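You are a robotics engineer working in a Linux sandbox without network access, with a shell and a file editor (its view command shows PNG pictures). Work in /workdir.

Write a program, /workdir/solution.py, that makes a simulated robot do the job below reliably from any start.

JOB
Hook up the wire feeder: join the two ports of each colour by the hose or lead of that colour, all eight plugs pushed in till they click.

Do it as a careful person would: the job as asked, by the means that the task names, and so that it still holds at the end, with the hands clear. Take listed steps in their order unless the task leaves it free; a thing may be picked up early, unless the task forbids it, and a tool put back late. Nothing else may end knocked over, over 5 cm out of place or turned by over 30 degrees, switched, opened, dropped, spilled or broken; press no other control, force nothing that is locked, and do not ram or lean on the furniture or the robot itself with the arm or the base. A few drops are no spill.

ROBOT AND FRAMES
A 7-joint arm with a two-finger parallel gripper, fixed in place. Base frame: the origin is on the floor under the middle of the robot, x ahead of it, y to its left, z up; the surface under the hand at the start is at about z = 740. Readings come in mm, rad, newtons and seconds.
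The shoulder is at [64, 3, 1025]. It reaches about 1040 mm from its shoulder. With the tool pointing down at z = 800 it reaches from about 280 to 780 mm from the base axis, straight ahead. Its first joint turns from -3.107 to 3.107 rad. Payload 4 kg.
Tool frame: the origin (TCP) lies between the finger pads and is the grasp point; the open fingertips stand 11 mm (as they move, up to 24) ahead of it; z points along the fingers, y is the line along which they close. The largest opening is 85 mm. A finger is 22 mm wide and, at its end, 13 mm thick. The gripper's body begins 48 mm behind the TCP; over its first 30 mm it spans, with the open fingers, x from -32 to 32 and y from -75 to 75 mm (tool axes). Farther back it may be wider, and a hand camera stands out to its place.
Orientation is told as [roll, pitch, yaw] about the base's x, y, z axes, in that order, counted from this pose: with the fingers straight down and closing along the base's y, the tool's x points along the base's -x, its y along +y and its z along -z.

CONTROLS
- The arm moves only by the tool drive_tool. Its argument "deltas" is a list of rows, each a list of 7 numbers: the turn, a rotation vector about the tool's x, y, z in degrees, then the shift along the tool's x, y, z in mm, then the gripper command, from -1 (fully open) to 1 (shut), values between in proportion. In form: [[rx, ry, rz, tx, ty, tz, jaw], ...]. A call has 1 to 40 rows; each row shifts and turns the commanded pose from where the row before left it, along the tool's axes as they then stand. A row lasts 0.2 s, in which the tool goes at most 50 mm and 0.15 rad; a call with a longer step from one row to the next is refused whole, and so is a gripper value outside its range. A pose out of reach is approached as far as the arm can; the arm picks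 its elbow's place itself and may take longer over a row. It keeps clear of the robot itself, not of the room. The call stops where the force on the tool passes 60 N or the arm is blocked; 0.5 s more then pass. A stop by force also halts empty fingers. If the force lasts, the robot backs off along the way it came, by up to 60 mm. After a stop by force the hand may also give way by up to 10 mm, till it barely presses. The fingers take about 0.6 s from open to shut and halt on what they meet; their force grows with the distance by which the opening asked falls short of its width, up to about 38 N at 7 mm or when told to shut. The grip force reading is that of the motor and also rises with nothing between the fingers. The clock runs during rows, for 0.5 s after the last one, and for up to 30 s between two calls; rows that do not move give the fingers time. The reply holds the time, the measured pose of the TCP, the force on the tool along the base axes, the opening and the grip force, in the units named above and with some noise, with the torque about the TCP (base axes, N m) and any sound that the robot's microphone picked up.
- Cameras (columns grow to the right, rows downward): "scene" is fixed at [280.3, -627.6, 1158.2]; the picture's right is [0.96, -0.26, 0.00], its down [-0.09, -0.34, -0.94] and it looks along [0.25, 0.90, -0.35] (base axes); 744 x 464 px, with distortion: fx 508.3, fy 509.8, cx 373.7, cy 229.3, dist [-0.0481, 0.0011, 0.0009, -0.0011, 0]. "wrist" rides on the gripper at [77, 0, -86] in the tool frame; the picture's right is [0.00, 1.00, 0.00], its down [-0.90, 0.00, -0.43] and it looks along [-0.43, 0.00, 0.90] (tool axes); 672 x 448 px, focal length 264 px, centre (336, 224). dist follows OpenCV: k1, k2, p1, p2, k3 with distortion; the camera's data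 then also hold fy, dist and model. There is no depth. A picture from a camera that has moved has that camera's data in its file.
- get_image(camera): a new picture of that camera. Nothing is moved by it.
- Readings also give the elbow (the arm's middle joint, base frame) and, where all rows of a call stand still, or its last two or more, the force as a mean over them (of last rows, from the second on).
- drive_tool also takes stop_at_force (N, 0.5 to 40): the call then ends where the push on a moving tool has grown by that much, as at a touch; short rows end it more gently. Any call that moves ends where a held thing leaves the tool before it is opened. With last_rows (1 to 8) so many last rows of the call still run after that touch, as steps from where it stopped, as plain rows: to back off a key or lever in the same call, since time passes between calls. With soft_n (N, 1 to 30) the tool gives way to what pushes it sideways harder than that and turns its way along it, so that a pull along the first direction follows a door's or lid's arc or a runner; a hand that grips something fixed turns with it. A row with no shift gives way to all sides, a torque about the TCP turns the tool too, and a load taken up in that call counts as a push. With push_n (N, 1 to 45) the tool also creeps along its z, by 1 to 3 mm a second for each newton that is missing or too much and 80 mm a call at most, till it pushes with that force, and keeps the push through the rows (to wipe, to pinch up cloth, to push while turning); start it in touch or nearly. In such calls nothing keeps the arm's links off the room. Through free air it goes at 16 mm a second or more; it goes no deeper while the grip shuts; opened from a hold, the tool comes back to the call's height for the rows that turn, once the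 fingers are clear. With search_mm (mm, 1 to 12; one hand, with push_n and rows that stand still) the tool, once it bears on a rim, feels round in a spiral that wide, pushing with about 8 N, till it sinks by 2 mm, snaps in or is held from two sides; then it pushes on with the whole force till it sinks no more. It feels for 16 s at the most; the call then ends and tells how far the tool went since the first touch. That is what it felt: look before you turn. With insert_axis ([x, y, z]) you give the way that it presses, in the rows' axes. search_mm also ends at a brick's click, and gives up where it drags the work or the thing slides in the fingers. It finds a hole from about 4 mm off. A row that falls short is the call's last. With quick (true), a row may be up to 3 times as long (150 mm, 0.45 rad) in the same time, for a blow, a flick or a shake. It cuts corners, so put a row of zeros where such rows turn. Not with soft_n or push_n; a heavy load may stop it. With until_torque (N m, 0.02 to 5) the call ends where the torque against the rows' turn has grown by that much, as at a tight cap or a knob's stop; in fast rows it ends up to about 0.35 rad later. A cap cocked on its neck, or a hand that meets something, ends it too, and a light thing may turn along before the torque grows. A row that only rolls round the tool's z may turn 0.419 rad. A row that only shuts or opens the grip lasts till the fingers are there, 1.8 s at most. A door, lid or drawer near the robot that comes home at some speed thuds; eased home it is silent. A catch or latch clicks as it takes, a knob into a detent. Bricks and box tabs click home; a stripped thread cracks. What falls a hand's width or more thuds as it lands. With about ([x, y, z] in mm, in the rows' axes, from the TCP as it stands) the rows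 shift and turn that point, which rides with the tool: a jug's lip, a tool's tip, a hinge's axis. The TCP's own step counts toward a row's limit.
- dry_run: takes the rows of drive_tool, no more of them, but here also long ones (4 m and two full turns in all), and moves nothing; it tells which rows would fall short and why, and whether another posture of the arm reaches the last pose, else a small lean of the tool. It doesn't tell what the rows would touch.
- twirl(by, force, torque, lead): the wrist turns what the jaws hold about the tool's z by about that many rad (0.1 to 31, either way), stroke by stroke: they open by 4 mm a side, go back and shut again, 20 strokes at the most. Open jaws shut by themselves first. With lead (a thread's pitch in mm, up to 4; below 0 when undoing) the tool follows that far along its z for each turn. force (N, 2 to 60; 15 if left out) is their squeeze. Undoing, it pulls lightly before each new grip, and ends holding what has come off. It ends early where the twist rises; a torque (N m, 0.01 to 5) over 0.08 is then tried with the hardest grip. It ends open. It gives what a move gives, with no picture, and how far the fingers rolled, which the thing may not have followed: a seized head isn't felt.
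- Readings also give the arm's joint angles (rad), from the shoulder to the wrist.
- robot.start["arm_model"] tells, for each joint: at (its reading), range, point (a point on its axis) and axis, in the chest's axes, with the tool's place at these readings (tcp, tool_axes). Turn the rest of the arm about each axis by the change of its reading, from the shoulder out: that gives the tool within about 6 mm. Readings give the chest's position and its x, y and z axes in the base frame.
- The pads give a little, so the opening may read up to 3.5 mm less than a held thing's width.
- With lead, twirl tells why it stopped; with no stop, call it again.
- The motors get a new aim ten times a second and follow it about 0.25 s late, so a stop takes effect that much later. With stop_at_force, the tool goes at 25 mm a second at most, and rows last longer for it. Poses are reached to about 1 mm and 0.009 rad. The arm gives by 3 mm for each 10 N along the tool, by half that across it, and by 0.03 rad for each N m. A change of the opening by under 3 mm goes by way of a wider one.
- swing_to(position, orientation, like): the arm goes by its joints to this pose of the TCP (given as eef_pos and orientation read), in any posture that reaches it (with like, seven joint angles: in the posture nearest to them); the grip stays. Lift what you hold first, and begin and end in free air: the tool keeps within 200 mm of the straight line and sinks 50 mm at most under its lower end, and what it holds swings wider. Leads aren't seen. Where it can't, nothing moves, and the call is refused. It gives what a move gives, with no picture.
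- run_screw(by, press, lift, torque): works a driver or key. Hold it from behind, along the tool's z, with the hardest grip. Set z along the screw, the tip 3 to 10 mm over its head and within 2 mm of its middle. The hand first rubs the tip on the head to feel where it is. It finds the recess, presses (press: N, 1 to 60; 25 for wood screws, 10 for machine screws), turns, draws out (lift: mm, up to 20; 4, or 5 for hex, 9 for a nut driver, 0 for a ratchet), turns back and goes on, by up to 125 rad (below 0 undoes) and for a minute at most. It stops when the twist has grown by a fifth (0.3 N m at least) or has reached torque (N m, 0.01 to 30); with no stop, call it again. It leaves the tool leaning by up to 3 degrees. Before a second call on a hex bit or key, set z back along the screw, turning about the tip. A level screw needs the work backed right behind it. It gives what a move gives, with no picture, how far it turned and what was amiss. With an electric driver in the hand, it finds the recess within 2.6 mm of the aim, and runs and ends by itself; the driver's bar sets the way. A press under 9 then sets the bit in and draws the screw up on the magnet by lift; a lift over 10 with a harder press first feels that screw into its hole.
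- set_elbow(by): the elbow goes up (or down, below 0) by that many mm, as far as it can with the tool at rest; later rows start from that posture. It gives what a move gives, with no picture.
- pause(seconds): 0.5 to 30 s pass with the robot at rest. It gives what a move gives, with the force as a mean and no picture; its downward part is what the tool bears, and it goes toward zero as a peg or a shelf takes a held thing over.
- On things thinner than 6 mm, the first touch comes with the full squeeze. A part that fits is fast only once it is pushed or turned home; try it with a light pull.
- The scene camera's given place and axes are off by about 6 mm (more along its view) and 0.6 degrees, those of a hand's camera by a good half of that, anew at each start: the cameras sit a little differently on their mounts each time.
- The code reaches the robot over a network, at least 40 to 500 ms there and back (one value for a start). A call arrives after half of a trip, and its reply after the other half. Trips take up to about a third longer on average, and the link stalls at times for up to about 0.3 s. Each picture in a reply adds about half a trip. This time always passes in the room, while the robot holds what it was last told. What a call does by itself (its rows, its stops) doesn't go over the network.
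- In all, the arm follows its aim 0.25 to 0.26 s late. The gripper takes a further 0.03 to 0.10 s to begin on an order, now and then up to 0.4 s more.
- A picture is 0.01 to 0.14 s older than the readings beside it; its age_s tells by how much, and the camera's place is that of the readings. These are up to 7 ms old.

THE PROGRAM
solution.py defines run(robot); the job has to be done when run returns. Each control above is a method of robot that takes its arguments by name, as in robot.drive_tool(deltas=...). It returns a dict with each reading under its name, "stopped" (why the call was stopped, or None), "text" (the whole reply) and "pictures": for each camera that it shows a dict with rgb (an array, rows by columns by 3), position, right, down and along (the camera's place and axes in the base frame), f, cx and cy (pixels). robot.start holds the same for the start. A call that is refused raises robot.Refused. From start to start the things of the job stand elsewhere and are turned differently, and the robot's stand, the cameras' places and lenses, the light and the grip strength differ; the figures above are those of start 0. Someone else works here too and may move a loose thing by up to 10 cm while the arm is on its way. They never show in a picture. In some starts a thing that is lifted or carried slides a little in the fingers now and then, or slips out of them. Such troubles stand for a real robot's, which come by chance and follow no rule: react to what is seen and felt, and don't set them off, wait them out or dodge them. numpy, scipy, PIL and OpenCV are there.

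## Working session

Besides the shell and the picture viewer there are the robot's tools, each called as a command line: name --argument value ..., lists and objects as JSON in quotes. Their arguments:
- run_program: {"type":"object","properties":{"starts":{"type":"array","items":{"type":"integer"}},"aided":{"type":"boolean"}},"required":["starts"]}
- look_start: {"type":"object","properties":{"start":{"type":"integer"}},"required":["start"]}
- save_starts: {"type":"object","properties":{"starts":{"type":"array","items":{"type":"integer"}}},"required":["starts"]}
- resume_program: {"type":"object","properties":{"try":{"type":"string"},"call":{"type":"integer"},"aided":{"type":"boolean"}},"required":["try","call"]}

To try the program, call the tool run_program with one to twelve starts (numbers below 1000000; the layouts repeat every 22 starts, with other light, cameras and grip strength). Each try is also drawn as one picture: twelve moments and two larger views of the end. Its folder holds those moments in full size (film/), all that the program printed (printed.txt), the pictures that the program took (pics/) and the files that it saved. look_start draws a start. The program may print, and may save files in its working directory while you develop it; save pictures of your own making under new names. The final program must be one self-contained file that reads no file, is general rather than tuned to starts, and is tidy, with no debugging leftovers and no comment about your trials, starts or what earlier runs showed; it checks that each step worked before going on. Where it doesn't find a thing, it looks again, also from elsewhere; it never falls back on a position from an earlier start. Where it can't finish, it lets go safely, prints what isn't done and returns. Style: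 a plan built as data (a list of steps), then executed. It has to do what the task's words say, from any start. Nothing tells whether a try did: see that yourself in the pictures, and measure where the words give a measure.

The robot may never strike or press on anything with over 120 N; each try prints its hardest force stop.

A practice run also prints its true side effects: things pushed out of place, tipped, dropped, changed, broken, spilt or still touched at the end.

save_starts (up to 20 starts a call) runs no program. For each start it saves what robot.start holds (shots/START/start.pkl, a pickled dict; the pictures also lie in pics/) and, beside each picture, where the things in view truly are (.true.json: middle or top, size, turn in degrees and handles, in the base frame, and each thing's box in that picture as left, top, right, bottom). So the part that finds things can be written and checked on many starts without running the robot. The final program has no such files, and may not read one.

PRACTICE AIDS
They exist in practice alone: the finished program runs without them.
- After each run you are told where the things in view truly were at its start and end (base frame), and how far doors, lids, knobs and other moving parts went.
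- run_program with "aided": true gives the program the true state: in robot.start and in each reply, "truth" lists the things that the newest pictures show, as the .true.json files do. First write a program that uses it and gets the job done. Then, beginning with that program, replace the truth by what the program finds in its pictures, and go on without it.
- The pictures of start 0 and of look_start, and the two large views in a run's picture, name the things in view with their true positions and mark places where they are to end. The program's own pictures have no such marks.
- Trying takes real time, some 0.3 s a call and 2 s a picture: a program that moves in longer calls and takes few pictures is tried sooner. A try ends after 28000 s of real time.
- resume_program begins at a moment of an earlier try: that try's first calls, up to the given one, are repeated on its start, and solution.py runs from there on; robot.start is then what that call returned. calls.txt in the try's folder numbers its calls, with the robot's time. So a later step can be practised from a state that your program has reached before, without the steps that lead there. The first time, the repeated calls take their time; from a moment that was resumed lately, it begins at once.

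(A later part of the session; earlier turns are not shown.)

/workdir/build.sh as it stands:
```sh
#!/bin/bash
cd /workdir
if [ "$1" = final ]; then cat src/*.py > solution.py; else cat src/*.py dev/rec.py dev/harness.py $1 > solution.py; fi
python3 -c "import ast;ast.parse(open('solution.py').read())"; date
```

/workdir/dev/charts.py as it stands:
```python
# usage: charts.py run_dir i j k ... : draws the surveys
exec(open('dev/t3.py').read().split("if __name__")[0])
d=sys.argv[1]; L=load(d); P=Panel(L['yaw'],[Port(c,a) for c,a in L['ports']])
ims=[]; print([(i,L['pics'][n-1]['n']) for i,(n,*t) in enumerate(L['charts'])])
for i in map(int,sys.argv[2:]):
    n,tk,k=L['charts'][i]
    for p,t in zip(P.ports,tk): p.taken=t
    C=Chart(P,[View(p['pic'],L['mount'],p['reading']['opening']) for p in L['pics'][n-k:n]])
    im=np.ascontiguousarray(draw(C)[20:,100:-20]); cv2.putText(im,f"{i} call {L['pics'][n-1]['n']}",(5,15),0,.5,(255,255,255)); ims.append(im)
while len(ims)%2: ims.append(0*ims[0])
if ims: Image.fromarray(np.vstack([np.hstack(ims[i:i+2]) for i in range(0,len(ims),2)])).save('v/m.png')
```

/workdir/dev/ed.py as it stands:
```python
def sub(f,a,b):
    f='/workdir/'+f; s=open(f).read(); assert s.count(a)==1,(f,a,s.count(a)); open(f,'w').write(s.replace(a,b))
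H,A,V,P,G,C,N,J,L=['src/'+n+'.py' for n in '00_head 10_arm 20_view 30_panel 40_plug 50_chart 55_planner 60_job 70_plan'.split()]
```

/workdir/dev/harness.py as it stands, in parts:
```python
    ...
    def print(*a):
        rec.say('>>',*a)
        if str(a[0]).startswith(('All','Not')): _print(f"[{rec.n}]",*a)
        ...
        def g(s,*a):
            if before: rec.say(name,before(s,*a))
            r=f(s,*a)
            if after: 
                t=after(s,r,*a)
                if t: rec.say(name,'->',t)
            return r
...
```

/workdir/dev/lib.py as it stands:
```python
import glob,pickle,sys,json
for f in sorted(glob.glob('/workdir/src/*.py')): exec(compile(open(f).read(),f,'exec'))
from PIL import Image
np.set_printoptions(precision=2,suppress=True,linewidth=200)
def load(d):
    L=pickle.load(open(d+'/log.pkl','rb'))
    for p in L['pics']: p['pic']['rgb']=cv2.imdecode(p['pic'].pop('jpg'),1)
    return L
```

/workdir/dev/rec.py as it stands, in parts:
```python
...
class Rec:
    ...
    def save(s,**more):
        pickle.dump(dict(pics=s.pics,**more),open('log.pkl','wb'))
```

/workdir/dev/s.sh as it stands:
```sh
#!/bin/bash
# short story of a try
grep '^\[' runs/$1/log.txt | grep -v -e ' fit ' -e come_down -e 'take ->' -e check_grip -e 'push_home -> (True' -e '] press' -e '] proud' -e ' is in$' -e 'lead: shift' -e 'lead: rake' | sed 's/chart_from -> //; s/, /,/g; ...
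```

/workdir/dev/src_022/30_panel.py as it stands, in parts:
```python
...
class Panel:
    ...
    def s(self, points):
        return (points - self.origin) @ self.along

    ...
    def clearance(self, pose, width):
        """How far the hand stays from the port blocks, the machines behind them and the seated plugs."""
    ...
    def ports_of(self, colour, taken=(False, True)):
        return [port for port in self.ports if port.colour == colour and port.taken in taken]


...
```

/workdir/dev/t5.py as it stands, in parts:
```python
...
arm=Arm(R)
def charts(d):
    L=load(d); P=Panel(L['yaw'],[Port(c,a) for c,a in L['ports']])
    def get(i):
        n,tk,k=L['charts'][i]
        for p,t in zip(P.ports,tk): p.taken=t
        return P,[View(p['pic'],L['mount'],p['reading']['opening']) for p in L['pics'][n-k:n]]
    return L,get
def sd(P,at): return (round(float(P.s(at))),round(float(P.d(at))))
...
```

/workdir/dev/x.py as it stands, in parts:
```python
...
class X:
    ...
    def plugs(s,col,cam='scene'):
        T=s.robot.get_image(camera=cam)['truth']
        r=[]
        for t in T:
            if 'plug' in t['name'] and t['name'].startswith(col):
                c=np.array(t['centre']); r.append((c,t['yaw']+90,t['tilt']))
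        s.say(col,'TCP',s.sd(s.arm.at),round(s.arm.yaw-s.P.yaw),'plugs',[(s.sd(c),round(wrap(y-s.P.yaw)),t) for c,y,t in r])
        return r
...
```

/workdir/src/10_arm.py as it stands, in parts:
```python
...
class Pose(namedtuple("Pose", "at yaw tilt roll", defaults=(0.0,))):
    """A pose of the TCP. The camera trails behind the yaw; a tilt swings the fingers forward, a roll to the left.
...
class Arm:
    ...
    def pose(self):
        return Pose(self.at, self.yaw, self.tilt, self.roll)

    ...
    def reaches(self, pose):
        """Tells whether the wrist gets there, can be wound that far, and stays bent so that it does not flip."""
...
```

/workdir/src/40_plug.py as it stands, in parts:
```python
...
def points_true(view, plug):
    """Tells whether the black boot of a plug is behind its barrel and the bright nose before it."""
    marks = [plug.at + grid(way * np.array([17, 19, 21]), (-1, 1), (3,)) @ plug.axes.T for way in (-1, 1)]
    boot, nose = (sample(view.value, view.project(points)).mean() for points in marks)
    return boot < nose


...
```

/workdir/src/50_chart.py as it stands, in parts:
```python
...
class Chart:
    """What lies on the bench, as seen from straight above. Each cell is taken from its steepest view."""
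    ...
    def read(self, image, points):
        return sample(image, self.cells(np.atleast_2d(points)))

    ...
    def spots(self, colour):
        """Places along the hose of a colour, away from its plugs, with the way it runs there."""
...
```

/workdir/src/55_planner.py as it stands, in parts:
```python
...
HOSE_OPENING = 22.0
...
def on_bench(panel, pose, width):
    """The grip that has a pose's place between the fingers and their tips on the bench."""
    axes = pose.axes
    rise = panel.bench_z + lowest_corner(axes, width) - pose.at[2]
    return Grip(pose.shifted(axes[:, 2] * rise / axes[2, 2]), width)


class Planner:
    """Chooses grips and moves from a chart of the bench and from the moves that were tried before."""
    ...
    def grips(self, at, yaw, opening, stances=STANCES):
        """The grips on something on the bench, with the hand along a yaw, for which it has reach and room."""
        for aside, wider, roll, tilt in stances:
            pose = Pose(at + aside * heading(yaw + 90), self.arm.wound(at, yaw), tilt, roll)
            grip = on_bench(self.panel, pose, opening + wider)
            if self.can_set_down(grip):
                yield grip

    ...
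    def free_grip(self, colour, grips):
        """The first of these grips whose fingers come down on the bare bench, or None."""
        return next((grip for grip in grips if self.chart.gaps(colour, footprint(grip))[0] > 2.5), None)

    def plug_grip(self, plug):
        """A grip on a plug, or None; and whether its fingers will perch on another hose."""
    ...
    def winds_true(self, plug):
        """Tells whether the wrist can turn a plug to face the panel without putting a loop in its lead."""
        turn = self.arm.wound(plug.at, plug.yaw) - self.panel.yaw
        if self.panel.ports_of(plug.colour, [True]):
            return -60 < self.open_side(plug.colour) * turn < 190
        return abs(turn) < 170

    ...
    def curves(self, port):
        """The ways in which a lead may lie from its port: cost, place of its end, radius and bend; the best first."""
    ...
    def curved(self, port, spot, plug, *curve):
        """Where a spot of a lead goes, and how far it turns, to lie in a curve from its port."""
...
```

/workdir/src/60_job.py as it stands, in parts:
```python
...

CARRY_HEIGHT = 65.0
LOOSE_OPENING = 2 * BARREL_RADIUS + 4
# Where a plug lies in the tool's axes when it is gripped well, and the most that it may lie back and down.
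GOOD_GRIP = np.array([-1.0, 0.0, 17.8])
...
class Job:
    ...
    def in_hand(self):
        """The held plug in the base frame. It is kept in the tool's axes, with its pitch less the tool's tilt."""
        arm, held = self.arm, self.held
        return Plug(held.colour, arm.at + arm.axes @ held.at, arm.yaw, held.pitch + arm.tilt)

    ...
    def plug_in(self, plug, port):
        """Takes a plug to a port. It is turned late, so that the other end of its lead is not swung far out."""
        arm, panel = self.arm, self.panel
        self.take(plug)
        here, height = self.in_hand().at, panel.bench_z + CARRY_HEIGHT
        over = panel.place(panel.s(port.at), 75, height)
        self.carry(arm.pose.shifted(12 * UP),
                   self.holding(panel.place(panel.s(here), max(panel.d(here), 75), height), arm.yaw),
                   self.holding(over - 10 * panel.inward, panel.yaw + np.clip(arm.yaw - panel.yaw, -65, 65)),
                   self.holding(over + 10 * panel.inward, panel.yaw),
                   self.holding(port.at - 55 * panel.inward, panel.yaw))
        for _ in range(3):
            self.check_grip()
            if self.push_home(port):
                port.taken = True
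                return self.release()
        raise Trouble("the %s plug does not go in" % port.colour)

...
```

```bash
cd /workdir && python3 - <<'EOF'
exec(open('dev/ed.py').read())
sub(G,"return boot < nose","return boot < 0.7 * nose")
EOF
awk '/^\[388 /{f=1} f{print} /^\[423 /{exit}' runs/022_start13/log.txt | cut -c1-260; dev/s.sh 022_start13 120 70
```

```text
[388 882s] fit 2 (331, 234, 749.8) -1.9 0.99 err None
[388 882s] measure -> ((331, 234, 749.5), 0, 'tilt', 12.0, 'w', 28.0, 'roll', 0.0, 'perch', False)
   389 884.5 drive 2  p[422.7, 528.2, 797.6] o[0.0, -12.1, 161.3] F[0.2, 0.2, 0.8] w27.6 q6=-1.623 q7=1.41 
   390 885.9 drive 2  p[421.6, 528.4, 797.5] o[0.0, -12.1, 160.8] F[0.2, 0.8, 0.2] w27.6 q6=-1.62 q7=1.396 
   391 887.3 drive 2  p[421.8, 528.4, 797.6] o[0.0, -12.1, 160.7] F[0.1, 0.4, -0.5] w27.6 q6=-1.62 q7=1.396 
   392 888.7 drive 2  p[420.4, 527.9, 798.5] o[0.1, -11.6, 161.2] F[0.8, 0.7, -0.2] w27.6 q6=-1.621 q7=1.396 
   393 890.9 drive 6 stop_at_force=4 p[420.8, 527.7, 775.1] o[0.1, -12.2, 161.2] F[0.0, 0.1, -0.2] w27.6 q6=-1.602 q7=1.4 
   394 893.7 drive 11 stop_at_force=2.5 p[420.9, 527.8, 765.5] o[0.1, -12.2, 161.2] F[-0.4, -0.1, 1.1] w27.6 q6=-1.588 q7=1.4 stopped in row 9: the force on the tool changed by as much as was asked; the commanded pose now lies on the row's line, as far along a
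[394 894s] come_down -> -0.6
   395 895.0 drive 1  p[419.9, 528.4, 766.0] o[0.0, -12.2, 161.3] F[0.1, 0.8, 0.3] w18.0 q6=-1.588 q7=1.398 
[395 895s] hold -> (array([ 1.6,  0. , 16.6]), np.float64(-12.2))
   396 904.0 drive 40 stop_at_force=8.0 p[478.5, 406.9, 820.9] o[-0.5, -12.2, 123.1] F[0.3, -0.3, -0.9] w17.5 q6=-1.496 q7=0.698 
   397 913.0 drive 40 stop_at_force=8.0 p[561.4, 234.5, 823.0] o[0.1, -12.4, 67.8] F[0.3, 0.2, -0.6] w17.5 q6=-1.363 q7=-0.106 
   398 920.2 drive 31 stop_at_force=8.0 p[593.4, 230.1, 797.6] o[0.0, -12.6, 0.1] F[-2.3, 2.4, 0.1] w18.1 q6=-1.339 q7=-1.379 
   399 picture 97 wrist
[399 920s] fit 1 (32, 56, 781.1) 1.0 0.88 err None
[399 920s] check_grip -> (array([ 1.5, -0. , 16.6]), np.float64(-11.6))
   400 922.8 drive 4 stop_at_force=8.0 p[603.5, 230.5, 797.1] o[0.2, -11.7, 0.1] F[-2.5, 3.2, 0.0] w18.1 q6=-1.344 q7=-1.326 
   401 924.2 drive 2  p[604.9, 229.7, 797.5] o[0.0, -11.3, 0.0] F[-3.0, 3.7, 0.1] w18.1 q6=-1.351 q7=-1.318 
   402 925.6 drive 2  p[605.5, 229.5, 797.6] o[0.0, -11.3, 0.1] F[-3.7, 4.5, -0.1] w18.1 q6=-1.351 q7=-1.314 
   403 927.0 drive 2  p[606.0, 229.1, 796.6] o[0.1, -11.5, 0.0] F[-4.4, 5.1, 0.5] w18.1 q6=-1.346 q7=-1.318 
   404 929.8 drive 17 stop_at_force=6 p[613.9, 231.2, 796.8] o[0.2, -10.9, 0.6] F[-4.0, 1.7, 0.7] w18.1 q6=-1.358 q7=-1.274 stopped in row 9: the force on the tool changed by as much as was asked; the commanded pose now lies on the row's line, as far along as 
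   405 939.2 drive 3 push_n=20 search_mm=4 p[624.5, 230.5, 799.2] o[-1.1, -6.4, -1.9] F[-1.8, 1.5, -0.4] w17.6 q6=-1.422 q7=-1.194 the tool went since the first touch: [10.7, -0.9, 2.5] | stopped in row 3: it sank and bears again, or is held from two sides; th
   406 942.1 drive 16 stop_at_force=24 p[625.6, 230.6, 798.4] o[-1.2, -5.5, -1.9] F[-1.9, -1.2, 0.4] w17.6 q6=-1.429 q7=-1.173 stopped in row 9: the force on the tool changed by as much as was asked; the commanded pose now lies on the row's line, as far along 
[406 942s] press -> (False, np.float64(5.3))
   407 944.7 drive 8 stop_at_force=15 p[600.1, 231.1, 798.8] o[-0.9, -6.4, -1.9] F[0.3, 1.0, 0.0] w17.6 q6=-1.396 q7=-1.265 
[407 945s] push_home -> (False, (33, 52, 782.2))
   408 picture 98 wrist
[408 945s] fit 1 (32, 52, 781.8) -2.6 0.81 err None
[408 945s] check_grip -> (array([ 1.7, -0. , 16.9]), np.float64(-9.0))
   409 947.2 drive 3 stop_at_force=8.0 p[606.2, 230.0, 798.6] o[0.1, -9.6, -0.1] F[-1.4, 1.4, -1.2] w17.6 q6=-1.344 q7=-1.274 
   410 948.5 drive 2  p[607.1, 228.8, 797.6] o[-0.1, -8.9, 0.1] F[-2.2, 2.7, -0.6] w17.6 q6=-1.351 q7=-1.257 
   411 951.3 drive 16 stop_at_force=6 p[615.9, 230.1, 797.1] o[-0.1, -9.0, 0.4] F[-3.3, 3.1, 0.2] w17.6 q6=-1.361 q7=-1.229 stopped in row 9: the force on the tool changed by as much as was asked; the commanded pose now lies on the row's line, as far along as 
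   412 957.0 drive 3 push_n=20 search_mm=4 p[625.7, 230.4, 798.5] o[-1.3, -4.9, -1.5] F[-2.7, 1.0, -0.4] w17.6 q6=-1.431 q7=-1.15 the tool went since the first touch: [8.8, 1.0, 0.8] | stopped in row 3: it sank and bears again, or is held from two sides; the c
   413 960.0 drive 16 stop_at_force=24 p[625.2, 230.5, 798.4] o[-1.5, -3.9, -1.3] F[-4.9, 1.4, -0.2] w17.6 q6=-1.442 q7=-1.129 stopped in row 10: the force on the tool changed by as much as was asked; the commanded pose now lies on the row's line, as far along
   414 961.4 drive 2  p[624.9, 230.8, 798.1] o[-1.1, -4.6, -1.6] F[-3.1, -0.2, -0.4] w17.6 q6=-1.426 q7=-1.148 
[414 961s] press -> (False, np.float64(6.4))
   415 964.0 drive 8 stop_at_force=15 p[601.2, 229.7, 798.8] o[-0.8, -5.3, -1.6] F[-0.1, 0.6, -0.7] w17.6 q6=-1.393 q7=-1.23 
[415 964s] push_home -> (False, (31, 51, 781.8))
   416 picture 99 wrist
[416 964s] fit 1 (31, 51, 781.4) -2.1 0.81 err None
[416 964s] check_grip -> (array([ 2.3,  0. , 17.3]), np.float64(-7.4))
   417 966.5 drive 3 stop_at_force=8.0 p[608.4, 229.8, 797.6] o[0.2, -7.8, 0.0] F[-0.8, 1.5, 0.0] w17.6 q6=-1.347 q7=-1.229 
   418 968.0 drive 2  p[608.1, 229.5, 797.5] o[-0.2, -7.6, -0.2] F[-2.5, 2.2, -0.6] w17.6 q6=-1.354 q7=-1.229 
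   419 969.3 drive 2  p[607.9, 228.4, 798.1] o[0.0, -7.5, 0.0] F[-2.4, 3.2, 0.0] w17.6 q6=-1.353 q7=-1.222 
   420 972.2 drive 17 stop_at_force=6 p[617.4, 230.2, 796.9] o[0.3, -6.9, 0.4] F[-3.0, 3.5, 0.1] w17.6 q6=-1.36 q7=-1.176 stopped in row 9: the force on the tool changed by as much as was asked; the commanded pose now lies on the row's line, as far along as th
   421 978.0 drive 3 push_n=20 search_mm=4 p[626.8, 230.4, 799.1] o[-1.7, -2.7, -1.7] F[-2.1, 1.5, -0.1] w17.6 q6=-1.449 q7=-1.103 the tool went since the first touch: [8.9, 0.7, 1.8] | stopped in row 3: it sank and bears again, or is held from two sides; the 
   422 980.8 drive 16 stop_at_force=24 p[627.1, 230.4, 799.1] o[-1.7, -2.0, -1.6] F[-2.6, 0.1, -0.6] w17.6 q6=-1.456 q7=-1.086 stopped in row 9: the force on the tool changed by as much as was asked; the commanded pose now lies on the row's line, as far along 
[422 981s] press -> (False, np.float64(5.5))
   423 983.4 drive 8 stop_at_force=15 p[601.4, 231.8, 798.5] o[-1.7, -2.5, -1.8] F[0.1, -0.4, -0.3] w17.6 q6=-1.422 q7=-1.178 
[423 983s] push_home -> (False, (33, 52, 781.1))
[475 1082s] plug_in ('blue',(345,18,749),'->',(30,0,780))
[479 1092s] measure -> ((341,18,749),0,'tilt',12.0,'w',58.0,'roll',-8.0,'perch',False)
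[489 1110s] >> connect: the fingers do not hold the blue plug by its barrel
[501 1129s] b[(360,53,66)]
[501 1129s] plug_in ('blue',(360,53,749),'->',(226,0,780))
[505 1139s] measure -> ((355,56,749),0,'tilt',12.0,'w',28.0,'roll',0.0,'perch',False)
[512 1151s] hold -> (array([ 1.1, 0. ,22.1]),np.float64(-11))
[516 1158s] hold -> (array([ 1.2, 0. ,22.2]),np.float64(-12))
[536 1205s] b[(512,142,120)]
[544 1220s] b[(512,142,120)]
[544 1220s] >> connect: there is no place to take hold of the blue lead
[552 1234s] b[(512,142,120)]
[560 1248s] b[(513,143,120)]
[560 1248s] >> connect: there is no place to take hold of the blue lead
[568 1262s] b[(513,142,120)]
[576 1276s] b[(512,143,120)]
[576 1276s] >> connect: there is no place to take hold of the blue lead
[584 1290s] b[(513,143,120)]
[592 1306s] b[(513,143,120)]
[592 1306s] >> connect: there is no place to take hold of the blue lead
[600 1320s] b[(512,142,120)]
[608 1335s] b[(512,142,120)]
[608 1335s] >> connect: there is no place to take hold of the blue lead
[626 1366s] b[(512,142,120)]
[634 1380s] b[(512,142,120)]
[634 1380s] >> connect: there is no place to take hold of the blue lead
[642 1394s] b[(512,143,120)]
[650 1408s] b[(513,143,120)]
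[650 1408s] >> connect: there is no place to take hold of the blue lead
[658 1423s] b[(512,143,120)]
[666 1437s] b[(512,142,120)]
[666 1437s] >> connect: there is no place to take hold of the blue lead
[674 1451s] b[(512,143,120)]
[682 1465s] b[(512,142,120)]
[682 1465s] >> connect: there is no place to take hold of the blue lead
[690 1479s] b[(511,142,120)]
[698 1494s] b[(513,143,120)]
[698 1494s] >> connect: there is no place to take hold of the blue lead
[706 1508s] b[(512,143,120)]
[714 1524s] b[(512,142,120)]
[714 1524s] >> connect: there is no place to take hold of the blue lead
[725 1547s] >> Not done: a blue port has no plug.
```

```bash
cd /workdir && cat > dev/pics.py <<'EOF'
# usage: pics.py run_dir i j k ... -> v/m.png
import sys,pickle,cv2,numpy as np
from PIL import Image
L=pickle.load(open(sys.argv[1]+'/log.pkl','rb'))
ims=[]
for i in map(int,sys.argv[2:]):
    im=np.ascontiguousarray(cv2.imdecode(L['pics'][i]['pic']['jpg'],1)); cv2.putText(im,f"{i} call {L['pics'][i]['n']}",(5,15),0,.5,(255,0,255)); ims.append(im)
while len(ims)%2: ims.append(0*ims[0])
Image.fromarray(np.vstack([np.hstack(ims[i:i+2]) for i in range(0,len(ims),2)])).save('v/m.png')
EOF
python3 dev/pics.py runs/022_start13 96 97 98 99
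```

```text
(no output)
```

View /workdir/v/m.png

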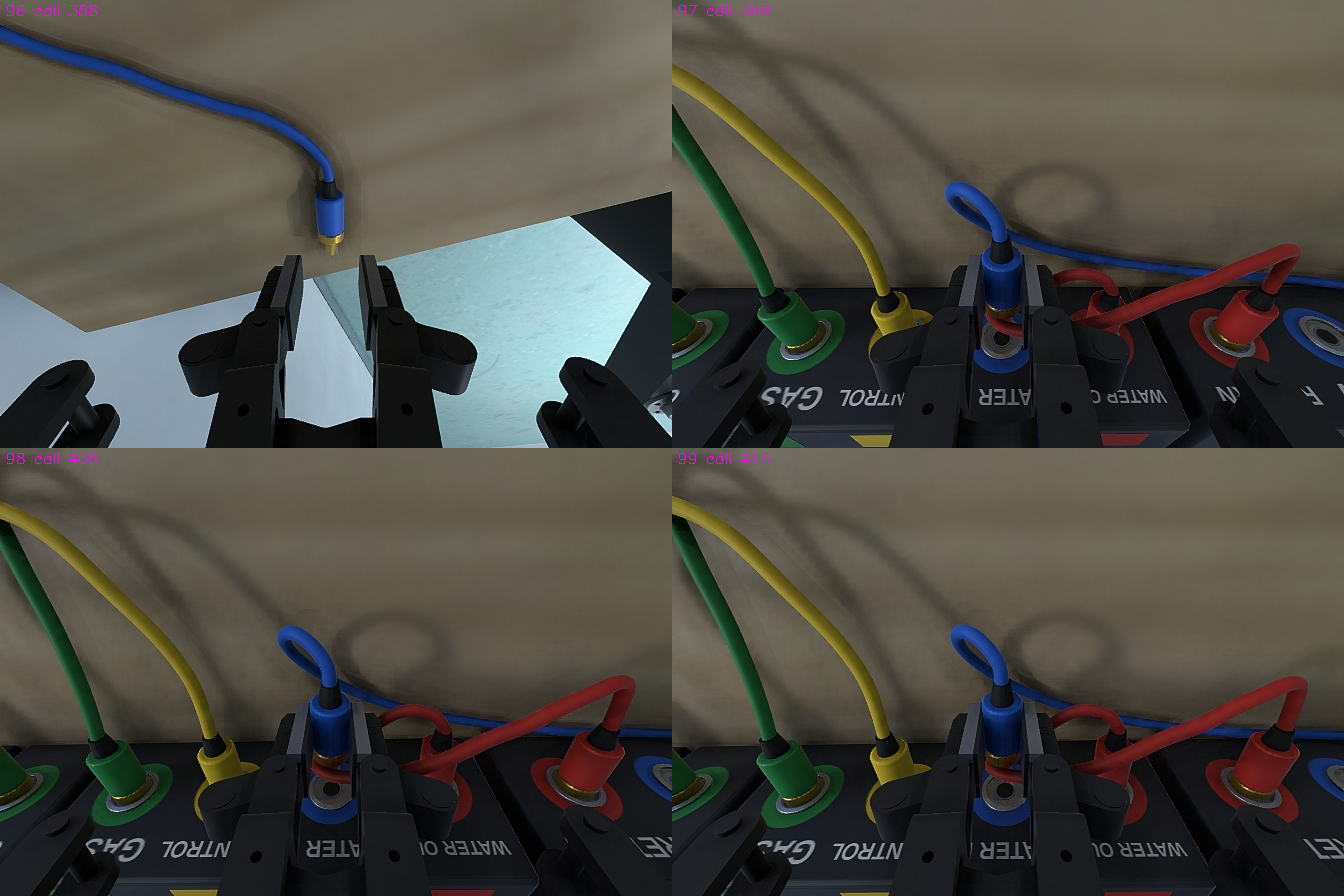

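```bash
cd /workdir && cat > /tmp/q.py <<'EOF'
exec(open('dev/t5.py').read().split("if __name__")[0])
L,get=charts('runs/022_start13'); print(len(L['charts']),[(i,L['pics'][n-1]['n']) for i,(n,*t) in enumerate(L['charts'])])
i=[i for i,(n,*t) in enumerate(L['charts']) if L['pics'][n-1]['n']==544][0]
P,V=get(i); C=Chart(P,V); pl=Planner(arm,C,[])
plug=C.plugs['blue'][0]; print(sd(P,plug.at),pl.plug_grip(plug),pl.winds_true(plug))
port=P.ports_of('blue',[True])[0]
cur=pl.curves(port); print([(round(c),sd(P,e.at),r,b) for c,e,r,b in cur[:3]])
for spot in C.spots('blue'):
    for half in (0,180):
        gs=list(pl.grips(spot.at,spot.yaw+half,HOSE_OPENING)); g=pl.free_grip('blue',gs)
        if g:
            at,turn=pl.curved(port,spot,plug,*cur[0][2:]); there=on_bench(P,Pose(at,g.pose.yaw+turn,g.pose.tilt),HOSE_OPENING)
            print(sd(P,spot.at),round(g.pose.yaw),g.pose.tilt,'->',sd(P,at),round(there.pose.yaw),arm.reaches(there.pose),round(P.clearance(*there)))
        else: print(sd(P,spot.at),half,len(gs),None)
EOF
python3 /tmp/q.py; python3 dev/charts.py runs/022_start13 16 17 18 19 >/dev/null
```

```text
40 [(0, 28), (1, 58), (2, 85), (3, 116), (4, 144), (5, 178), (6, 208), (7, 241), (8, 295), (9, 307), (10, 319), (11, 340), (12, 363), (13, 384), (14, 436), (15, 448), (16, 475), (17, 501), (18, 536), (19, 544), (20, 552), (21, 560), (22, 568), (23, 576), (24, 584), (25, 592), (26, 600), (27, 608), (28, 626), (29, 634), (30, 642), (31, 650), (32, 658), (33, 666), (34, 674), (35, 682), (36, 690), (37, 698), (38, 706), (39, 714)]
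(512, 142) (None, True) False
[(6, (-38, 205), np.float64(160.0), np.float64(90.0)), (10, (-50, 185), np.float64(140.0), np.float64(90.0)), (13, (-27, 225), np.float64(180.0), np.float64(90.0))]
(295, 20) 0 0 None
(295, 20) 180 0 None
(306, 19) 0 0 None
(306, 19) 180 0 None
(320, 21) 0 0 None
(320, 21) 180 0 None
(284, 22) 0 0 None
(284, 22) 180 0 None
(329, 22) 0 0 None
(329, 22) 180 0 None
(337, 23) 0 0 None
(337, 23) 180 0 None
(275, 25) 0 0 None
(275, 25) 180 0 None
(348, 27) 0 0 None
(348, 27) 180 0 None
(229, 29) 0 0 None
(229, 29) -8 12.0 -> (226, 55) 3 True 0
(267, 31) 0 0 None
(267, 31) 180 0 None
(356, 31) 0 0 None
(356, 31) 180 0 None
(363, 35) 0 0 None
(363, 35) 180 0 None
(261, 39) 0 0 None
(261, 39) 180 0 None
(231, 39) 0 0 None
(231, 39) -21 12.0 -> (225, 63) 7 True 9
(371, 39) 0 0 None
(371, 39) 180 0 None
(378, 44) 0 0 None
(378, 44) 180 0 None
(235, 46) 0 0 None
(235, 46) -32 30.0 -> (224, 71) 9 True 19
(254, 48) 0 0 None
(254, 48) 180 0 None
(387, 49) 0 0 None
(387, 49) 180 0 None
(242, 52) -63 12.0 -> (223, 78) 12 True 19
(242, 52) 180 0 None
(395, 55) 0 0 None
(395, 55) 180 0 None
(403, 60) 0 0 None
(403, 60) 180 0 None
(412, 67) 0 0 None
(412, 67) 180 0 None
(419, 72) 0 0 None
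(419, 72) 180 0 None
(426, 77) 0 0 None
(426, 77) 180 0 None
(433, 84) 0 0 None
(433, 84) 180 0 None
(439, 90) 0 0 None
(439, 90) 180 0 None
(445, 96) 0 0 None
(445, 96) 180 0 None
(452, 102) 0 0 None
(452, 102) 180 0 None
(459, 109) 0 0 None
(459, 109) 180 0 None
(466, 114) 0 0 None
(466, 114) 180 0 None
(474, 120) 0 0 None
(474, 120) 180 0 None
```

View /workdir/v/m.png

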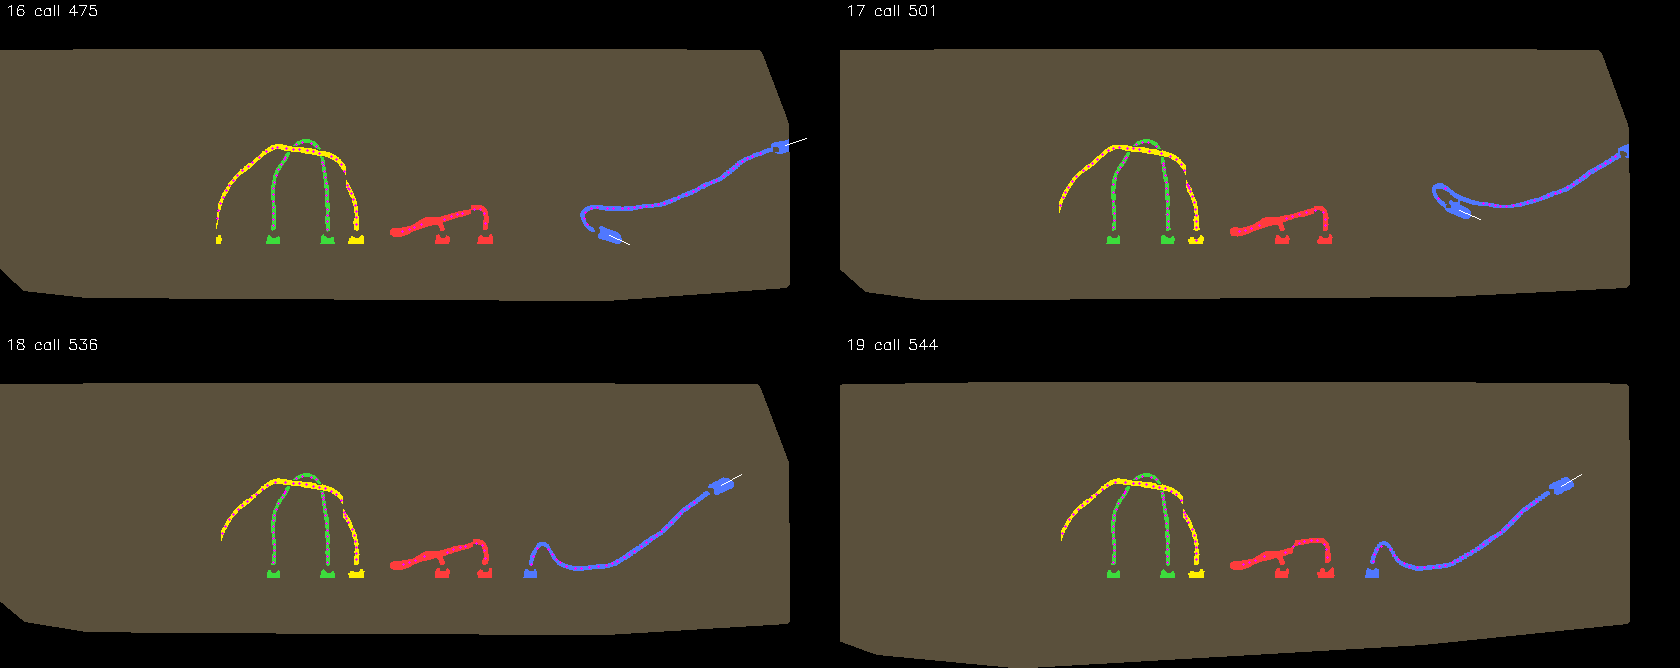

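```bash
cd /workdir && cat > /tmp/e3.py <<'EOF'
exec(open('dev/ed.py').read())
sub(J,'''CARRY_HEIGHT = 65.0
''','''CARRY_HEIGHT = 65.0
CROSSING_HEIGHT = 100.0
''')
sub(J,'''        here, height = self.in_hand().at, panel.bench_z + CARRY_HEIGHT
''','''        here = self.in_hand().at
        low, high = sorted((panel.s(here), panel.s(port.at)))
        crossing = any(other.taken and other.colour != port.colour and low - 20 < panel.s(other.at) < high + 20
                       for other in panel.ports)
        height = panel.bench_z + (CROSSING_HEIGHT if crossing else CARRY_HEIGHT)
''')
EOF
python3 /tmp/e3.py && ./build.sh && rm -rf dev/src_023 && cp -r src dev/src_023
```

```text
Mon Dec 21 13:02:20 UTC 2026
```

run_program --starts '[44,46,47,48,53,54,55,56,57,58,62,65]'

```text
start 44: the program ran to its end; ended at 701 s after 314 calls; force stops 0; side effects: none; picture: runs/023_start44/film.png
truly, at the start (base frame, mm): red water hose middle [627.0, 300.0, 744.0]; red hose plug middle [643.0, 461.0, 749.0], turned -1.0 degrees; red hose plug middle [585.0, 143.0, 749.0], turned 160.0 degrees; blue water hose middle [542.0, 497.0, 744.0]; blue hose plug middle [587.0, 685.0, 749.0], turned -8.0 degrees; blue hose plug middle [533.0, 304.0, 749.0], turned 177.0 degrees; green gas hose middle [515.0, 43.0, 744.0]; green hose plug middle [483.0, 203.0, 749.0], turned 13.0 degrees; green hose plug middle [556.0, -114.0, 749.0], turned -167.0 degrees; yellow control lead middle [442.0, 25.0, 744.0]; yellow plug middle [413.0, 216.0, 749.0], turned 13.0 degrees; yellow plug middle [503.0, -158.0, 749.0], turned -167.0 degrees
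truly, at the end (base frame, mm): red water hose middle [547.0, 324.0, 770.0]; red hose plug middle [638.0, 365.0, 780.0], turned -90.0 degrees; red hose plug middle [638.0, 287.0, 780.0], turned -89.0 degrees; blue water hose middle [541.0, 327.0, 767.0]; blue hose plug middle [638.0, 425.0, 780.0], turned -90.0 degrees; blue hose plug middle [637.0, 229.0, 780.0], turned -90.0 degrees; green gas hose middle [547.0, 79.0, 768.0]; green hose plug middle [637.0, 113.0, 780.0], turned -90.0 degrees; green hose plug middle [637.0, 40.0, 780.0], turned -90.0 degrees; yellow control lead middle [542.0, 65.0, 771.0]; yellow plug middle [637.0, 170.0, 780.0], turned -89.0 degrees; yellow plug middle [637.0, -40.0, 780.0], turned -91.0 degrees
[314] All eight plugs are in.

start 46: the program ran to its end; ended at 817 s after 398 calls; force stops 0; side effects: none; picture: runs/023_start46/film.png
truly, at the start (base frame, mm): red water hose middle [593.0, 437.0, 744.0]; red hose plug middle [576.0, 598.0, 749.0], turned 8.0 degrees; red hose plug middle [620.0, 276.0, 749.0], turned -172.0 degrees; blue water hose middle [502.0, 466.0, 744.0]; blue hose plug middle [489.0, 659.0, 749.0], turned 9.0 degrees; blue hose plug middle [547.0, 278.0, 749.0], turned -171.0 degrees; green gas hose middle [628.0, -33.0, 744.0]; green hose plug middle [625.0, 129.0, 749.0], turned 2.0 degrees; green hose plug middle [639.0, -196.0, 749.0], turned -178.0 degrees; yellow control lead middle [430.0, -36.0, 744.0]; yellow plug middle [461.0, 155.0, 749.0], turned -5.0 degrees; yellow plug middle [430.0, -229.0, 749.0], turned 175.0 degrees
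truly, at the end (base frame, mm): red water hose middle [547.0, 327.0, 771.0]; red hose plug middle [638.0, 365.0, 780.0], turned -91.0 degrees; red hose plug middle [638.0, 287.0, 780.0], turned -90.0 degrees; blue water hose middle [541.0, 327.0, 766.0]; blue hose plug middle [638.0, 425.0, 780.0], turned -90.0 degrees; blue hose plug middle [638.0, 229.0, 780.0], turned -90.0 degrees; green gas hose middle [547.0, 78.0, 768.0]; green hose plug middle [637.0, 113.0, 780.0], turned -90.0 degrees; green hose plug middle [637.0, 39.0, 780.0], turned -89.0 degrees; yellow control lead middle [542.0, 65.0, 770.0]; yellow plug middle [637.0, 170.0, 780.0], turned -89.0 degrees; yellow plug middle [637.0, -40.0, 780.0], turned -90.0 degrees
[398] All eight plugs are in.

start 47: the program ran to its end; ended at 614 s after 319 calls; force stops 0; side effects: none; picture: runs/023_start47/film.png
truly, at the start (base frame, mm): red water hose middle [599.0, 323.0, 744.0]; red hose plug middle [590.0, 485.0, 749.0], turned 5.0 degrees; red hose plug middle [618.0, 161.0, 749.0], turned -175.0 degrees; blue water hose middle [479.0, 398.0, 744.0]; blue hose plug middle [538.0, 582.0, 749.0], turned -13.0 degrees; blue hose plug middle [451.0, 207.0, 749.0], turned 167.0 degrees; green gas hose middle [601.0, -30.0, 744.0]; green hose plug middle [571.0, 130.0, 749.0], turned 12.0 degrees; green hose plug middle [639.0, -188.0, 749.0], turned -168.0 degrees; yellow control lead middle [486.0, -82.0, 744.0]; yellow plug middle [509.0, 110.0, 749.0], turned -2.0 degrees; yellow plug middle [495.0, -275.0, 749.0], turned 178.0 degrees
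truly, at the end (base frame, mm): red water hose middle [547.0, 326.0, 771.0]; red hose plug middle [638.0, 365.0, 780.0], turned -90.0 degrees; red hose plug middle [638.0, 287.0, 780.0], turned -90.0 degrees; blue water hose middle [541.0, 327.0, 767.0]; blue hose plug middle [638.0, 425.0, 780.0], turned -90.0 degrees; blue hose plug middle [637.0, 229.0, 780.0], turned -91.0 degrees; green gas hose middle [552.0, 93.0, 770.0]; green hose plug middle [637.0, 113.0, 780.0], turned -90.0 degrees; green hose plug middle [638.0, 40.0, 780.0], turned -90.0 degrees; yellow control lead middle [543.0, 74.0, 768.0]; yellow plug middle [637.0, 170.0, 780.0], turned -89.0 degrees; yellow plug middle [637.0, -40.0, 780.0], turned -92.0 degrees
[319] All eight plugs are in.

start 48: the program ran to its end; ended at 725 s after 312 calls; force stops 0; side effects: none; picture: runs/023_start48/film.png
truly, at the start (base frame, mm): red water hose middle [553.0, 362.0, 744.0]; red hose plug middle [540.0, 524.0, 749.0], turned 6.0 degrees; red hose plug middle [576.0, 201.0, 749.0], turned -174.0 degrees; blue water hose middle [473.0, 448.0, 744.0]; blue hose plug middle [465.0, 641.0, 749.0], turned 7.0 degrees; blue hose plug middle [513.0, 259.0, 749.0], turned -173.0 degrees; green gas hose middle [498.0, 108.0, 744.0]; green hose plug middle [454.0, 265.0, 749.0], turned 17.0 degrees; green hose plug middle [550.0, -46.0, 749.0], turned -163.0 degrees; yellow control lead middle [498.0, -62.0, 744.0]; yellow plug middle [469.0, 129.0, 749.0], turned 14.0 degrees; yellow plug middle [559.0, -246.0, 749.0], turned -167.0 degrees
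truly, at the end (base frame, mm): red water hose middle [547.0, 324.0, 772.0]; red hose plug middle [637.0, 365.0, 780.0], turned -90.0 degrees; red hose plug middle [637.0, 286.0, 780.0], turned -89.0 degrees; blue water hose middle [541.0, 327.0, 768.0]; blue hose plug middle [638.0, 425.0, 780.0], turned -90.0 degrees; blue hose plug middle [637.0, 229.0, 780.0], turned -91.0 degrees; green gas hose middle [547.0, 79.0, 768.0]; green hose plug middle [637.0, 113.0, 780.0], turned -91.0 degrees; green hose plug middle [637.0, 40.0, 780.0], turned -90.0 degrees; yellow control lead middle [542.0, 66.0, 770.0]; yellow plug middle [638.0, 171.0, 780.0], turned -90.0 degrees; yellow plug middle [637.0, -40.0, 780.0], turned -90.0 degrees
[312] All eight plugs are in.

start 53: the program ran to its end; ended at 766 s after 364 calls; force stops 0; side effects: none; picture: runs/023_start53/film.png
truly, at the start (base frame, mm): red water hose middle [577.0, 449.0, 744.0]; red hose plug middle [574.0, 612.0, 749.0], turned 3.0 degrees; red hose plug middle [589.0, 287.0, 749.0], turned -177.0 degrees; blue water hose middle [474.0, 436.0, 744.0]; blue hose plug middle [435.0, 625.0, 749.0], turned 17.0 degrees; blue hose plug middle [544.0, 256.0, 749.0], turned -164.0 degrees; green gas hose middle [620.0, -65.0, 744.0]; green hose plug middle [608.0, 97.0, 749.0], turned 6.0 degrees; green hose plug middle [641.0, -226.0, 749.0], turned -174.0 degrees; yellow control lead middle [472.0, 80.0, 744.0]; yellow plug middle [436.0, 270.0, 749.0], turned 16.0 degrees; yellow plug middle [539.0, -101.0, 749.0], turned -164.0 degrees
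truly, at the end (base frame, mm): red water hose middle [547.0, 325.0, 771.0]; red hose plug middle [638.0, 365.0, 780.0], turned -90.0 degrees; red hose plug middle [637.0, 286.0, 780.0], turned -89.0 degrees; blue water hose middle [541.0, 327.0, 767.0]; blue hose plug middle [638.0, 425.0, 780.0], turned -90.0 degrees; blue hose plug middle [637.0, 229.0, 780.0], turned -91.0 degrees; green gas hose middle [547.0, 78.0, 768.0]; green hose plug middle [638.0, 113.0, 780.0], turned -90.0 degrees; green hose plug middle [637.0, 40.0, 780.0], turned -90.0 degrees; yellow control lead middle [542.0, 65.0, 771.0]; yellow plug middle [637.0, 170.0, 780.0], turned -89.0 degrees; yellow plug middle [637.0, -40.0, 780.0], turned -91.0 degrees
[364] All eight plugs are in.

start 54: the program ran to its end; ended at 678 s after 331 calls; force stops 0; side effects: none; picture: runs/023_start54/film.png
truly, at the start (base frame, mm): red water hose middle [348.0, 394.0, 744.0]; red hose plug middle [245.0, 519.0, 749.0], turned 41.0 degrees; red hose plug middle [460.0, 276.0, 749.0], turned -139.0 degrees; blue water hose middle [283.0, 297.0, 744.0]; blue hose plug middle [165.0, 450.0, 749.0], turned 43.0 degrees; blue hose plug middle [426.0, 167.0, 749.0], turned -137.0 degrees; green gas hose middle [652.0, 115.0, 744.0]; green hose plug middle [539.0, 232.0, 749.0], turned 45.0 degrees; green hose plug middle [770.0, 3.0, 749.0], turned -135.0 degrees; yellow control lead middle [518.0, 46.0, 744.0]; yellow plug middle [367.0, 167.0, 749.0], turned 56.0 degrees; yellow plug middle [686.0, -49.0, 749.0], turned -124.0 degrees
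truly, at the end (base frame, mm): red water hose middle [369.0, 333.0, 771.0]; red hose plug middle [405.0, 426.0, 780.0], turned -45.0 degrees; red hose plug middle [460.0, 371.0, 780.0], turned -45.0 degrees; blue water hose middle [363.0, 331.0, 766.0]; blue hose plug middle [362.0, 468.0, 780.0], turned -45.0 degrees; blue hose plug middle [500.0, 330.0, 780.0], turned -46.0 degrees; green gas hose middle [543.0, 160.0, 767.0]; green hose plug middle [583.0, 248.0, 780.0], turned -46.0 degrees; green hose plug middle [635.0, 196.0, 780.0], turned -44.0 degrees; yellow control lead middle [550.0, 147.0, 770.0]; yellow plug middle [542.0, 288.0, 780.0], turned -44.0 degrees; yellow plug middle [691.0, 140.0, 780.0], turned -45.0 degrees
[331] All eight plugs are in.

start 55: the program ran to its end; ended at 748 s after 371 calls; force stops 0; side effects: none; picture: runs/023_start55/film.png
truly, at the start (base frame, mm): red water hose middle [641.0, 456.0, 744.0]; red hose plug middle [688.0, 611.0, 749.0], turned -15.0 degrees; red hose plug middle [603.0, 298.0, 749.0], turned 165.0 degrees; blue water hose middle [432.0, 347.0, 744.0]; blue hose plug middle [499.0, 529.0, 749.0], turned -15.0 degrees; blue hose plug middle [396.0, 158.0, 749.0], turned 165.0 degrees; green gas hose middle [602.0, 2.0, 744.0]; green hose plug middle [581.0, 163.0, 749.0], turned 9.0 degrees; green hose plug middle [632.0, -158.0, 749.0], turned -171.0 degrees; yellow control lead middle [467.0, 78.0, 744.0]; yellow plug middle [465.0, 271.0, 749.0], turned 6.0 degrees; yellow plug middle [502.0, -112.0, 749.0], turned -175.0 degrees
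truly, at the end (base frame, mm): red water hose middle [547.0, 325.0, 771.0]; red hose plug middle [638.0, 365.0, 780.0], turned -90.0 degrees; red hose plug middle [638.0, 287.0, 780.0], turned -90.0 degrees; blue water hose middle [541.0, 327.0, 767.0]; blue hose plug middle [638.0, 425.0, 780.0], turned -90.0 degrees; blue hose plug middle [637.0, 229.0, 780.0], turned -91.0 degrees; green gas hose middle [547.0, 80.0, 766.0]; green hose plug middle [637.0, 113.0, 780.0], turned -91.0 degrees; green hose plug middle [637.0, 40.0, 780.0], turned -90.0 degrees; yellow control lead middle [542.0, 65.0, 769.0]; yellow plug middle [637.0, 170.0, 780.0], turned -89.0 degrees; yellow plug middle [637.0, -40.0, 780.0], turned -90.0 degrees
[371] All eight plugs are in.

start 56: the program ran to its end; ended at 832 s after 358 calls; force stops 0; side effects: none; picture: runs/023_start56/film.png
truly, at the start (base frame, mm): red water hose middle [584.0, 327.0, 744.0]; red hose plug middle [564.0, 488.0, 749.0], turned 9.0 degrees; red hose plug middle [614.0, 167.0, 749.0], turned -171.0 degrees; blue water hose middle [637.0, 523.0, 744.0]; blue hose plug middle [684.0, 711.0, 749.0], turned -9.0 degrees; blue hose plug middle [622.0, 331.0, 749.0], turned 171.0 degrees; green gas hose middle [453.0, 92.0, 744.0]; green hose plug middle [488.0, 251.0, 749.0], turned -11.0 degrees; green hose plug middle [426.0, -68.0, 749.0], turned 169.0 degrees; yellow control lead middle [538.0, -92.0, 744.0]; yellow plug middle [539.0, 101.0, 749.0], turned 5.0 degrees; yellow plug middle [570.0, -283.0, 749.0], turned -175.0 degrees
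truly, at the end (base frame, mm): red water hose middle [547.0, 324.0, 772.0]; red hose plug middle [637.0, 365.0, 780.0], turned -90.0 degrees; red hose plug middle [638.0, 287.0, 780.0], turned -90.0 degrees; blue water hose middle [541.0, 328.0, 767.0]; blue hose plug middle [637.0, 425.0, 780.0], turned 90.0 degrees; blue hose plug middle [637.0, 229.0, 780.0], turned 91.0 degrees; green gas hose middle [546.0, 79.0, 771.0]; green hose plug middle [637.0, 113.0, 780.0], turned -91.0 degrees; green hose plug middle [637.0, 40.0, 780.0], turned -90.0 degrees; yellow control lead middle [543.0, 66.0, 765.0]; yellow plug middle [638.0, 171.0, 780.0], turned -90.0 degrees; yellow plug middle [637.0, -40.0, 780.0], turned -92.0 degrees
[358] All eight plugs are in.

start 57: the program ran to its end; ended at 754 s after 316 calls; force stops 0; side effects: none; picture: runs/023_start57/film.png
truly, at the start (base frame, mm): red water hose middle [581.0, 456.0, 744.0]; red hose plug middle [568.0, 618.0, 749.0], turned 6.0 degrees; red hose plug middle [603.0, 295.0, 749.0], turned -174.0 degrees; blue water hose middle [488.0, 470.0, 744.0]; blue hose plug middle [503.0, 663.0, 749.0], turned 0.0 degrees; blue hose plug middle [506.0, 278.0, 749.0], turned -180.0 degrees; green gas hose middle [563.0, 3.0, 744.0]; green hose plug middle [570.0, 166.0, 749.0], turned -1.0 degrees; green hose plug middle [565.0, -159.0, 749.0], turned 179.0 degrees; yellow control lead middle [493.0, -67.0, 744.0]; yellow plug middle [452.0, 121.0, 749.0], turned 17.0 degrees; yellow plug middle [564.0, -247.0, 749.0], turned -163.0 degrees
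truly, at the end (base frame, mm): red water hose middle [547.0, 325.0, 771.0]; red hose plug middle [637.0, 365.0, 780.0], turned -90.0 degrees; red hose plug middle [637.0, 287.0, 779.0], turned -90.0 degrees; blue water hose middle [541.0, 327.0, 766.0]; blue hose plug middle [637.0, 425.0, 780.0], turned -90.0 degrees; blue hose plug middle [637.0, 229.0, 780.0], turned -90.0 degrees; green gas hose middle [547.0, 78.0, 767.0]; green hose plug middle [637.0, 113.0, 780.0], turned -90.0 degrees; green hose plug middle [637.0, 40.0, 780.0], turned -90.0 degrees; yellow control lead middle [542.0, 67.0, 770.0]; yellow plug middle [637.0, 171.0, 780.0], turned -90.0 degrees; yellow plug middle [637.0, -40.0, 780.0], turned -91.0 degrees
[316] All eight plugs are in.

start 58: the program ran to its end; ended at 584 s after 291 calls; force stops 0; side effects: none; picture: runs/023_start58/film.png
truly, at the start (base frame, mm): red water hose middle [585.0, 373.0, 744.0]; red hose plug middle [611.0, 534.0, 749.0], turned -7.0 degrees; red hose plug middle [570.0, 212.0, 749.0], turned 173.0 degrees; blue water hose middle [474.0, 468.0, 744.0]; blue hose plug middle [502.0, 659.0, 749.0], turned -4.0 degrees; blue hose plug middle [477.0, 275.0, 749.0], turned 176.0 degrees; green gas hose middle [527.0, 1.0, 744.0]; green hose plug middle [470.0, 153.0, 749.0], turned 22.0 degrees; green hose plug middle [592.0, -148.0, 749.0], turned -158.0 degrees; yellow control lead middle [601.0, -63.0, 744.0]; yellow plug middle [626.0, 128.0, 749.0], turned -3.0 degrees; yellow plug middle [608.0, -256.0, 749.0], turned 177.0 degrees
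truly, at the end (base frame, mm): red water hose middle [547.0, 324.0, 771.0]; red hose plug middle [637.0, 365.0, 780.0], turned -90.0 degrees; red hose plug middle [637.0, 287.0, 780.0], turned -89.0 degrees; blue water hose middle [541.0, 327.0, 768.0]; blue hose plug middle [637.0, 425.0, 780.0], turned -90.0 degrees; blue hose plug middle [637.0, 229.0, 780.0], turned -91.0 degrees; green gas hose middle [546.0, 79.0, 771.0]; green hose plug middle [637.0, 113.0, 780.0], turned -90.0 degrees; green hose plug middle [637.0, 40.0, 780.0], turned -90.0 degrees; yellow control lead middle [542.0, 69.0, 767.0]; yellow plug middle [637.0, 171.0, 780.0], turned -90.0 degrees; yellow plug middle [637.0, -40.0, 780.0], turned -91.0 degrees
[291] All eight plugs are in.

start 62: the program ran to its end; ended at 702 s after 363 calls; force stops 0; side effects: none; picture: runs/023_start62/film.png
truly, at the start (base frame, mm): red water hose middle [627.0, 449.0, 744.0]; red hose plug middle [666.0, 607.0, 749.0], turned -12.0 degrees; red hose plug middle [597.0, 290.0, 749.0], turned 168.0 degrees; blue water hose middle [511.0, 471.0, 744.0]; blue hose plug middle [521.0, 664.0, 749.0], turned 2.0 degrees; blue hose plug middle [533.0, 279.0, 749.0], turned -178.0 degrees; green gas hose middle [575.0, -6.0, 744.0]; green hose plug middle [571.0, 157.0, 749.0], turned 3.0 degrees; green hose plug middle [588.0, -168.0, 749.0], turned -177.0 degrees; yellow control lead middle [444.0, -7.0, 744.0]; yellow plug middle [502.0, 177.0, 749.0], turned -13.0 degrees; yellow plug middle [418.0, -198.0, 749.0], turned 167.0 degrees
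truly, at the end (base frame, mm): red water hose middle [547.0, 326.0, 770.0]; red hose plug middle [638.0, 365.0, 780.0], turned -91.0 degrees; red hose plug middle [637.0, 287.0, 779.0], turned -90.0 degrees; blue water hose middle [541.0, 327.0, 766.0]; blue hose plug middle [638.0, 425.0, 780.0], turned -90.0 degrees; blue hose plug middle [638.0, 229.0, 780.0], turned -90.0 degrees; green gas hose middle [547.0, 78.0, 768.0]; green hose plug middle [638.0, 113.0, 780.0], turned -90.0 degrees; green hose plug middle [637.0, 40.0, 780.0], turned -90.0 degrees; yellow control lead middle [542.0, 65.0, 771.0]; yellow plug middle [637.0, 170.0, 780.0], turned -89.0 degrees; yellow plug middle [637.0, -40.0, 780.0], turned -90.0 degrees
[363] All eight plugs are in.

start 65: the program ran to its end; ended at 825 s after 351 calls; force stops 0; side effects: none; picture: runs/023_start65/film.png
truly, at the start (base frame, mm): red water hose middle [358.0, 461.0, 744.0]; red hose plug middle [278.0, 602.0, 749.0], turned 31.0 degrees; red hose plug middle [446.0, 324.0, 749.0], turned -149.0 degrees; blue water hose middle [273.0, 317.0, 744.0]; blue hose plug middle [146.0, 462.0, 749.0], turned 46.0 degrees; blue hose plug middle [423.0, 195.0, 749.0], turned -134.0 degrees; green gas hose middle [633.0, 147.0, 744.0]; green hose plug middle [506.0, 249.0, 749.0], turned 53.0 degrees; green hose plug middle [765.0, 52.0, 749.0], turned -127.0 degrees; yellow control lead middle [566.0, 2.0, 744.0]; yellow plug middle [411.0, 118.0, 749.0], turned 58.0 degrees; yellow plug middle [737.0, -86.0, 749.0], turned -122.0 degrees
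truly, at the end (base frame, mm): red water hose middle [368.0, 334.0, 771.0]; red hose plug middle [405.0, 426.0, 780.0], turned -45.0 degrees; red hose plug middle [460.0, 371.0, 780.0], turned -45.0 degrees; blue water hose middle [363.0, 331.0, 767.0]; blue hose plug middle [362.0, 469.0, 780.0], turned -45.0 degrees; blue hose plug middle [500.0, 330.0, 780.0], turned -46.0 degrees; green gas hose middle [542.0, 160.0, 768.0]; green hose plug middle [583.0, 248.0, 780.0], turned -46.0 degrees; green hose plug middle [635.0, 196.0, 780.0], turned -45.0 degrees; yellow control lead middle [549.0, 147.0, 771.0]; yellow plug middle [542.0, 289.0, 780.0], turned -44.0 degrees; yellow plug middle [691.0, 140.0, 780.0], turned -46.0 degrees
[351] All eight plugs are in.
```

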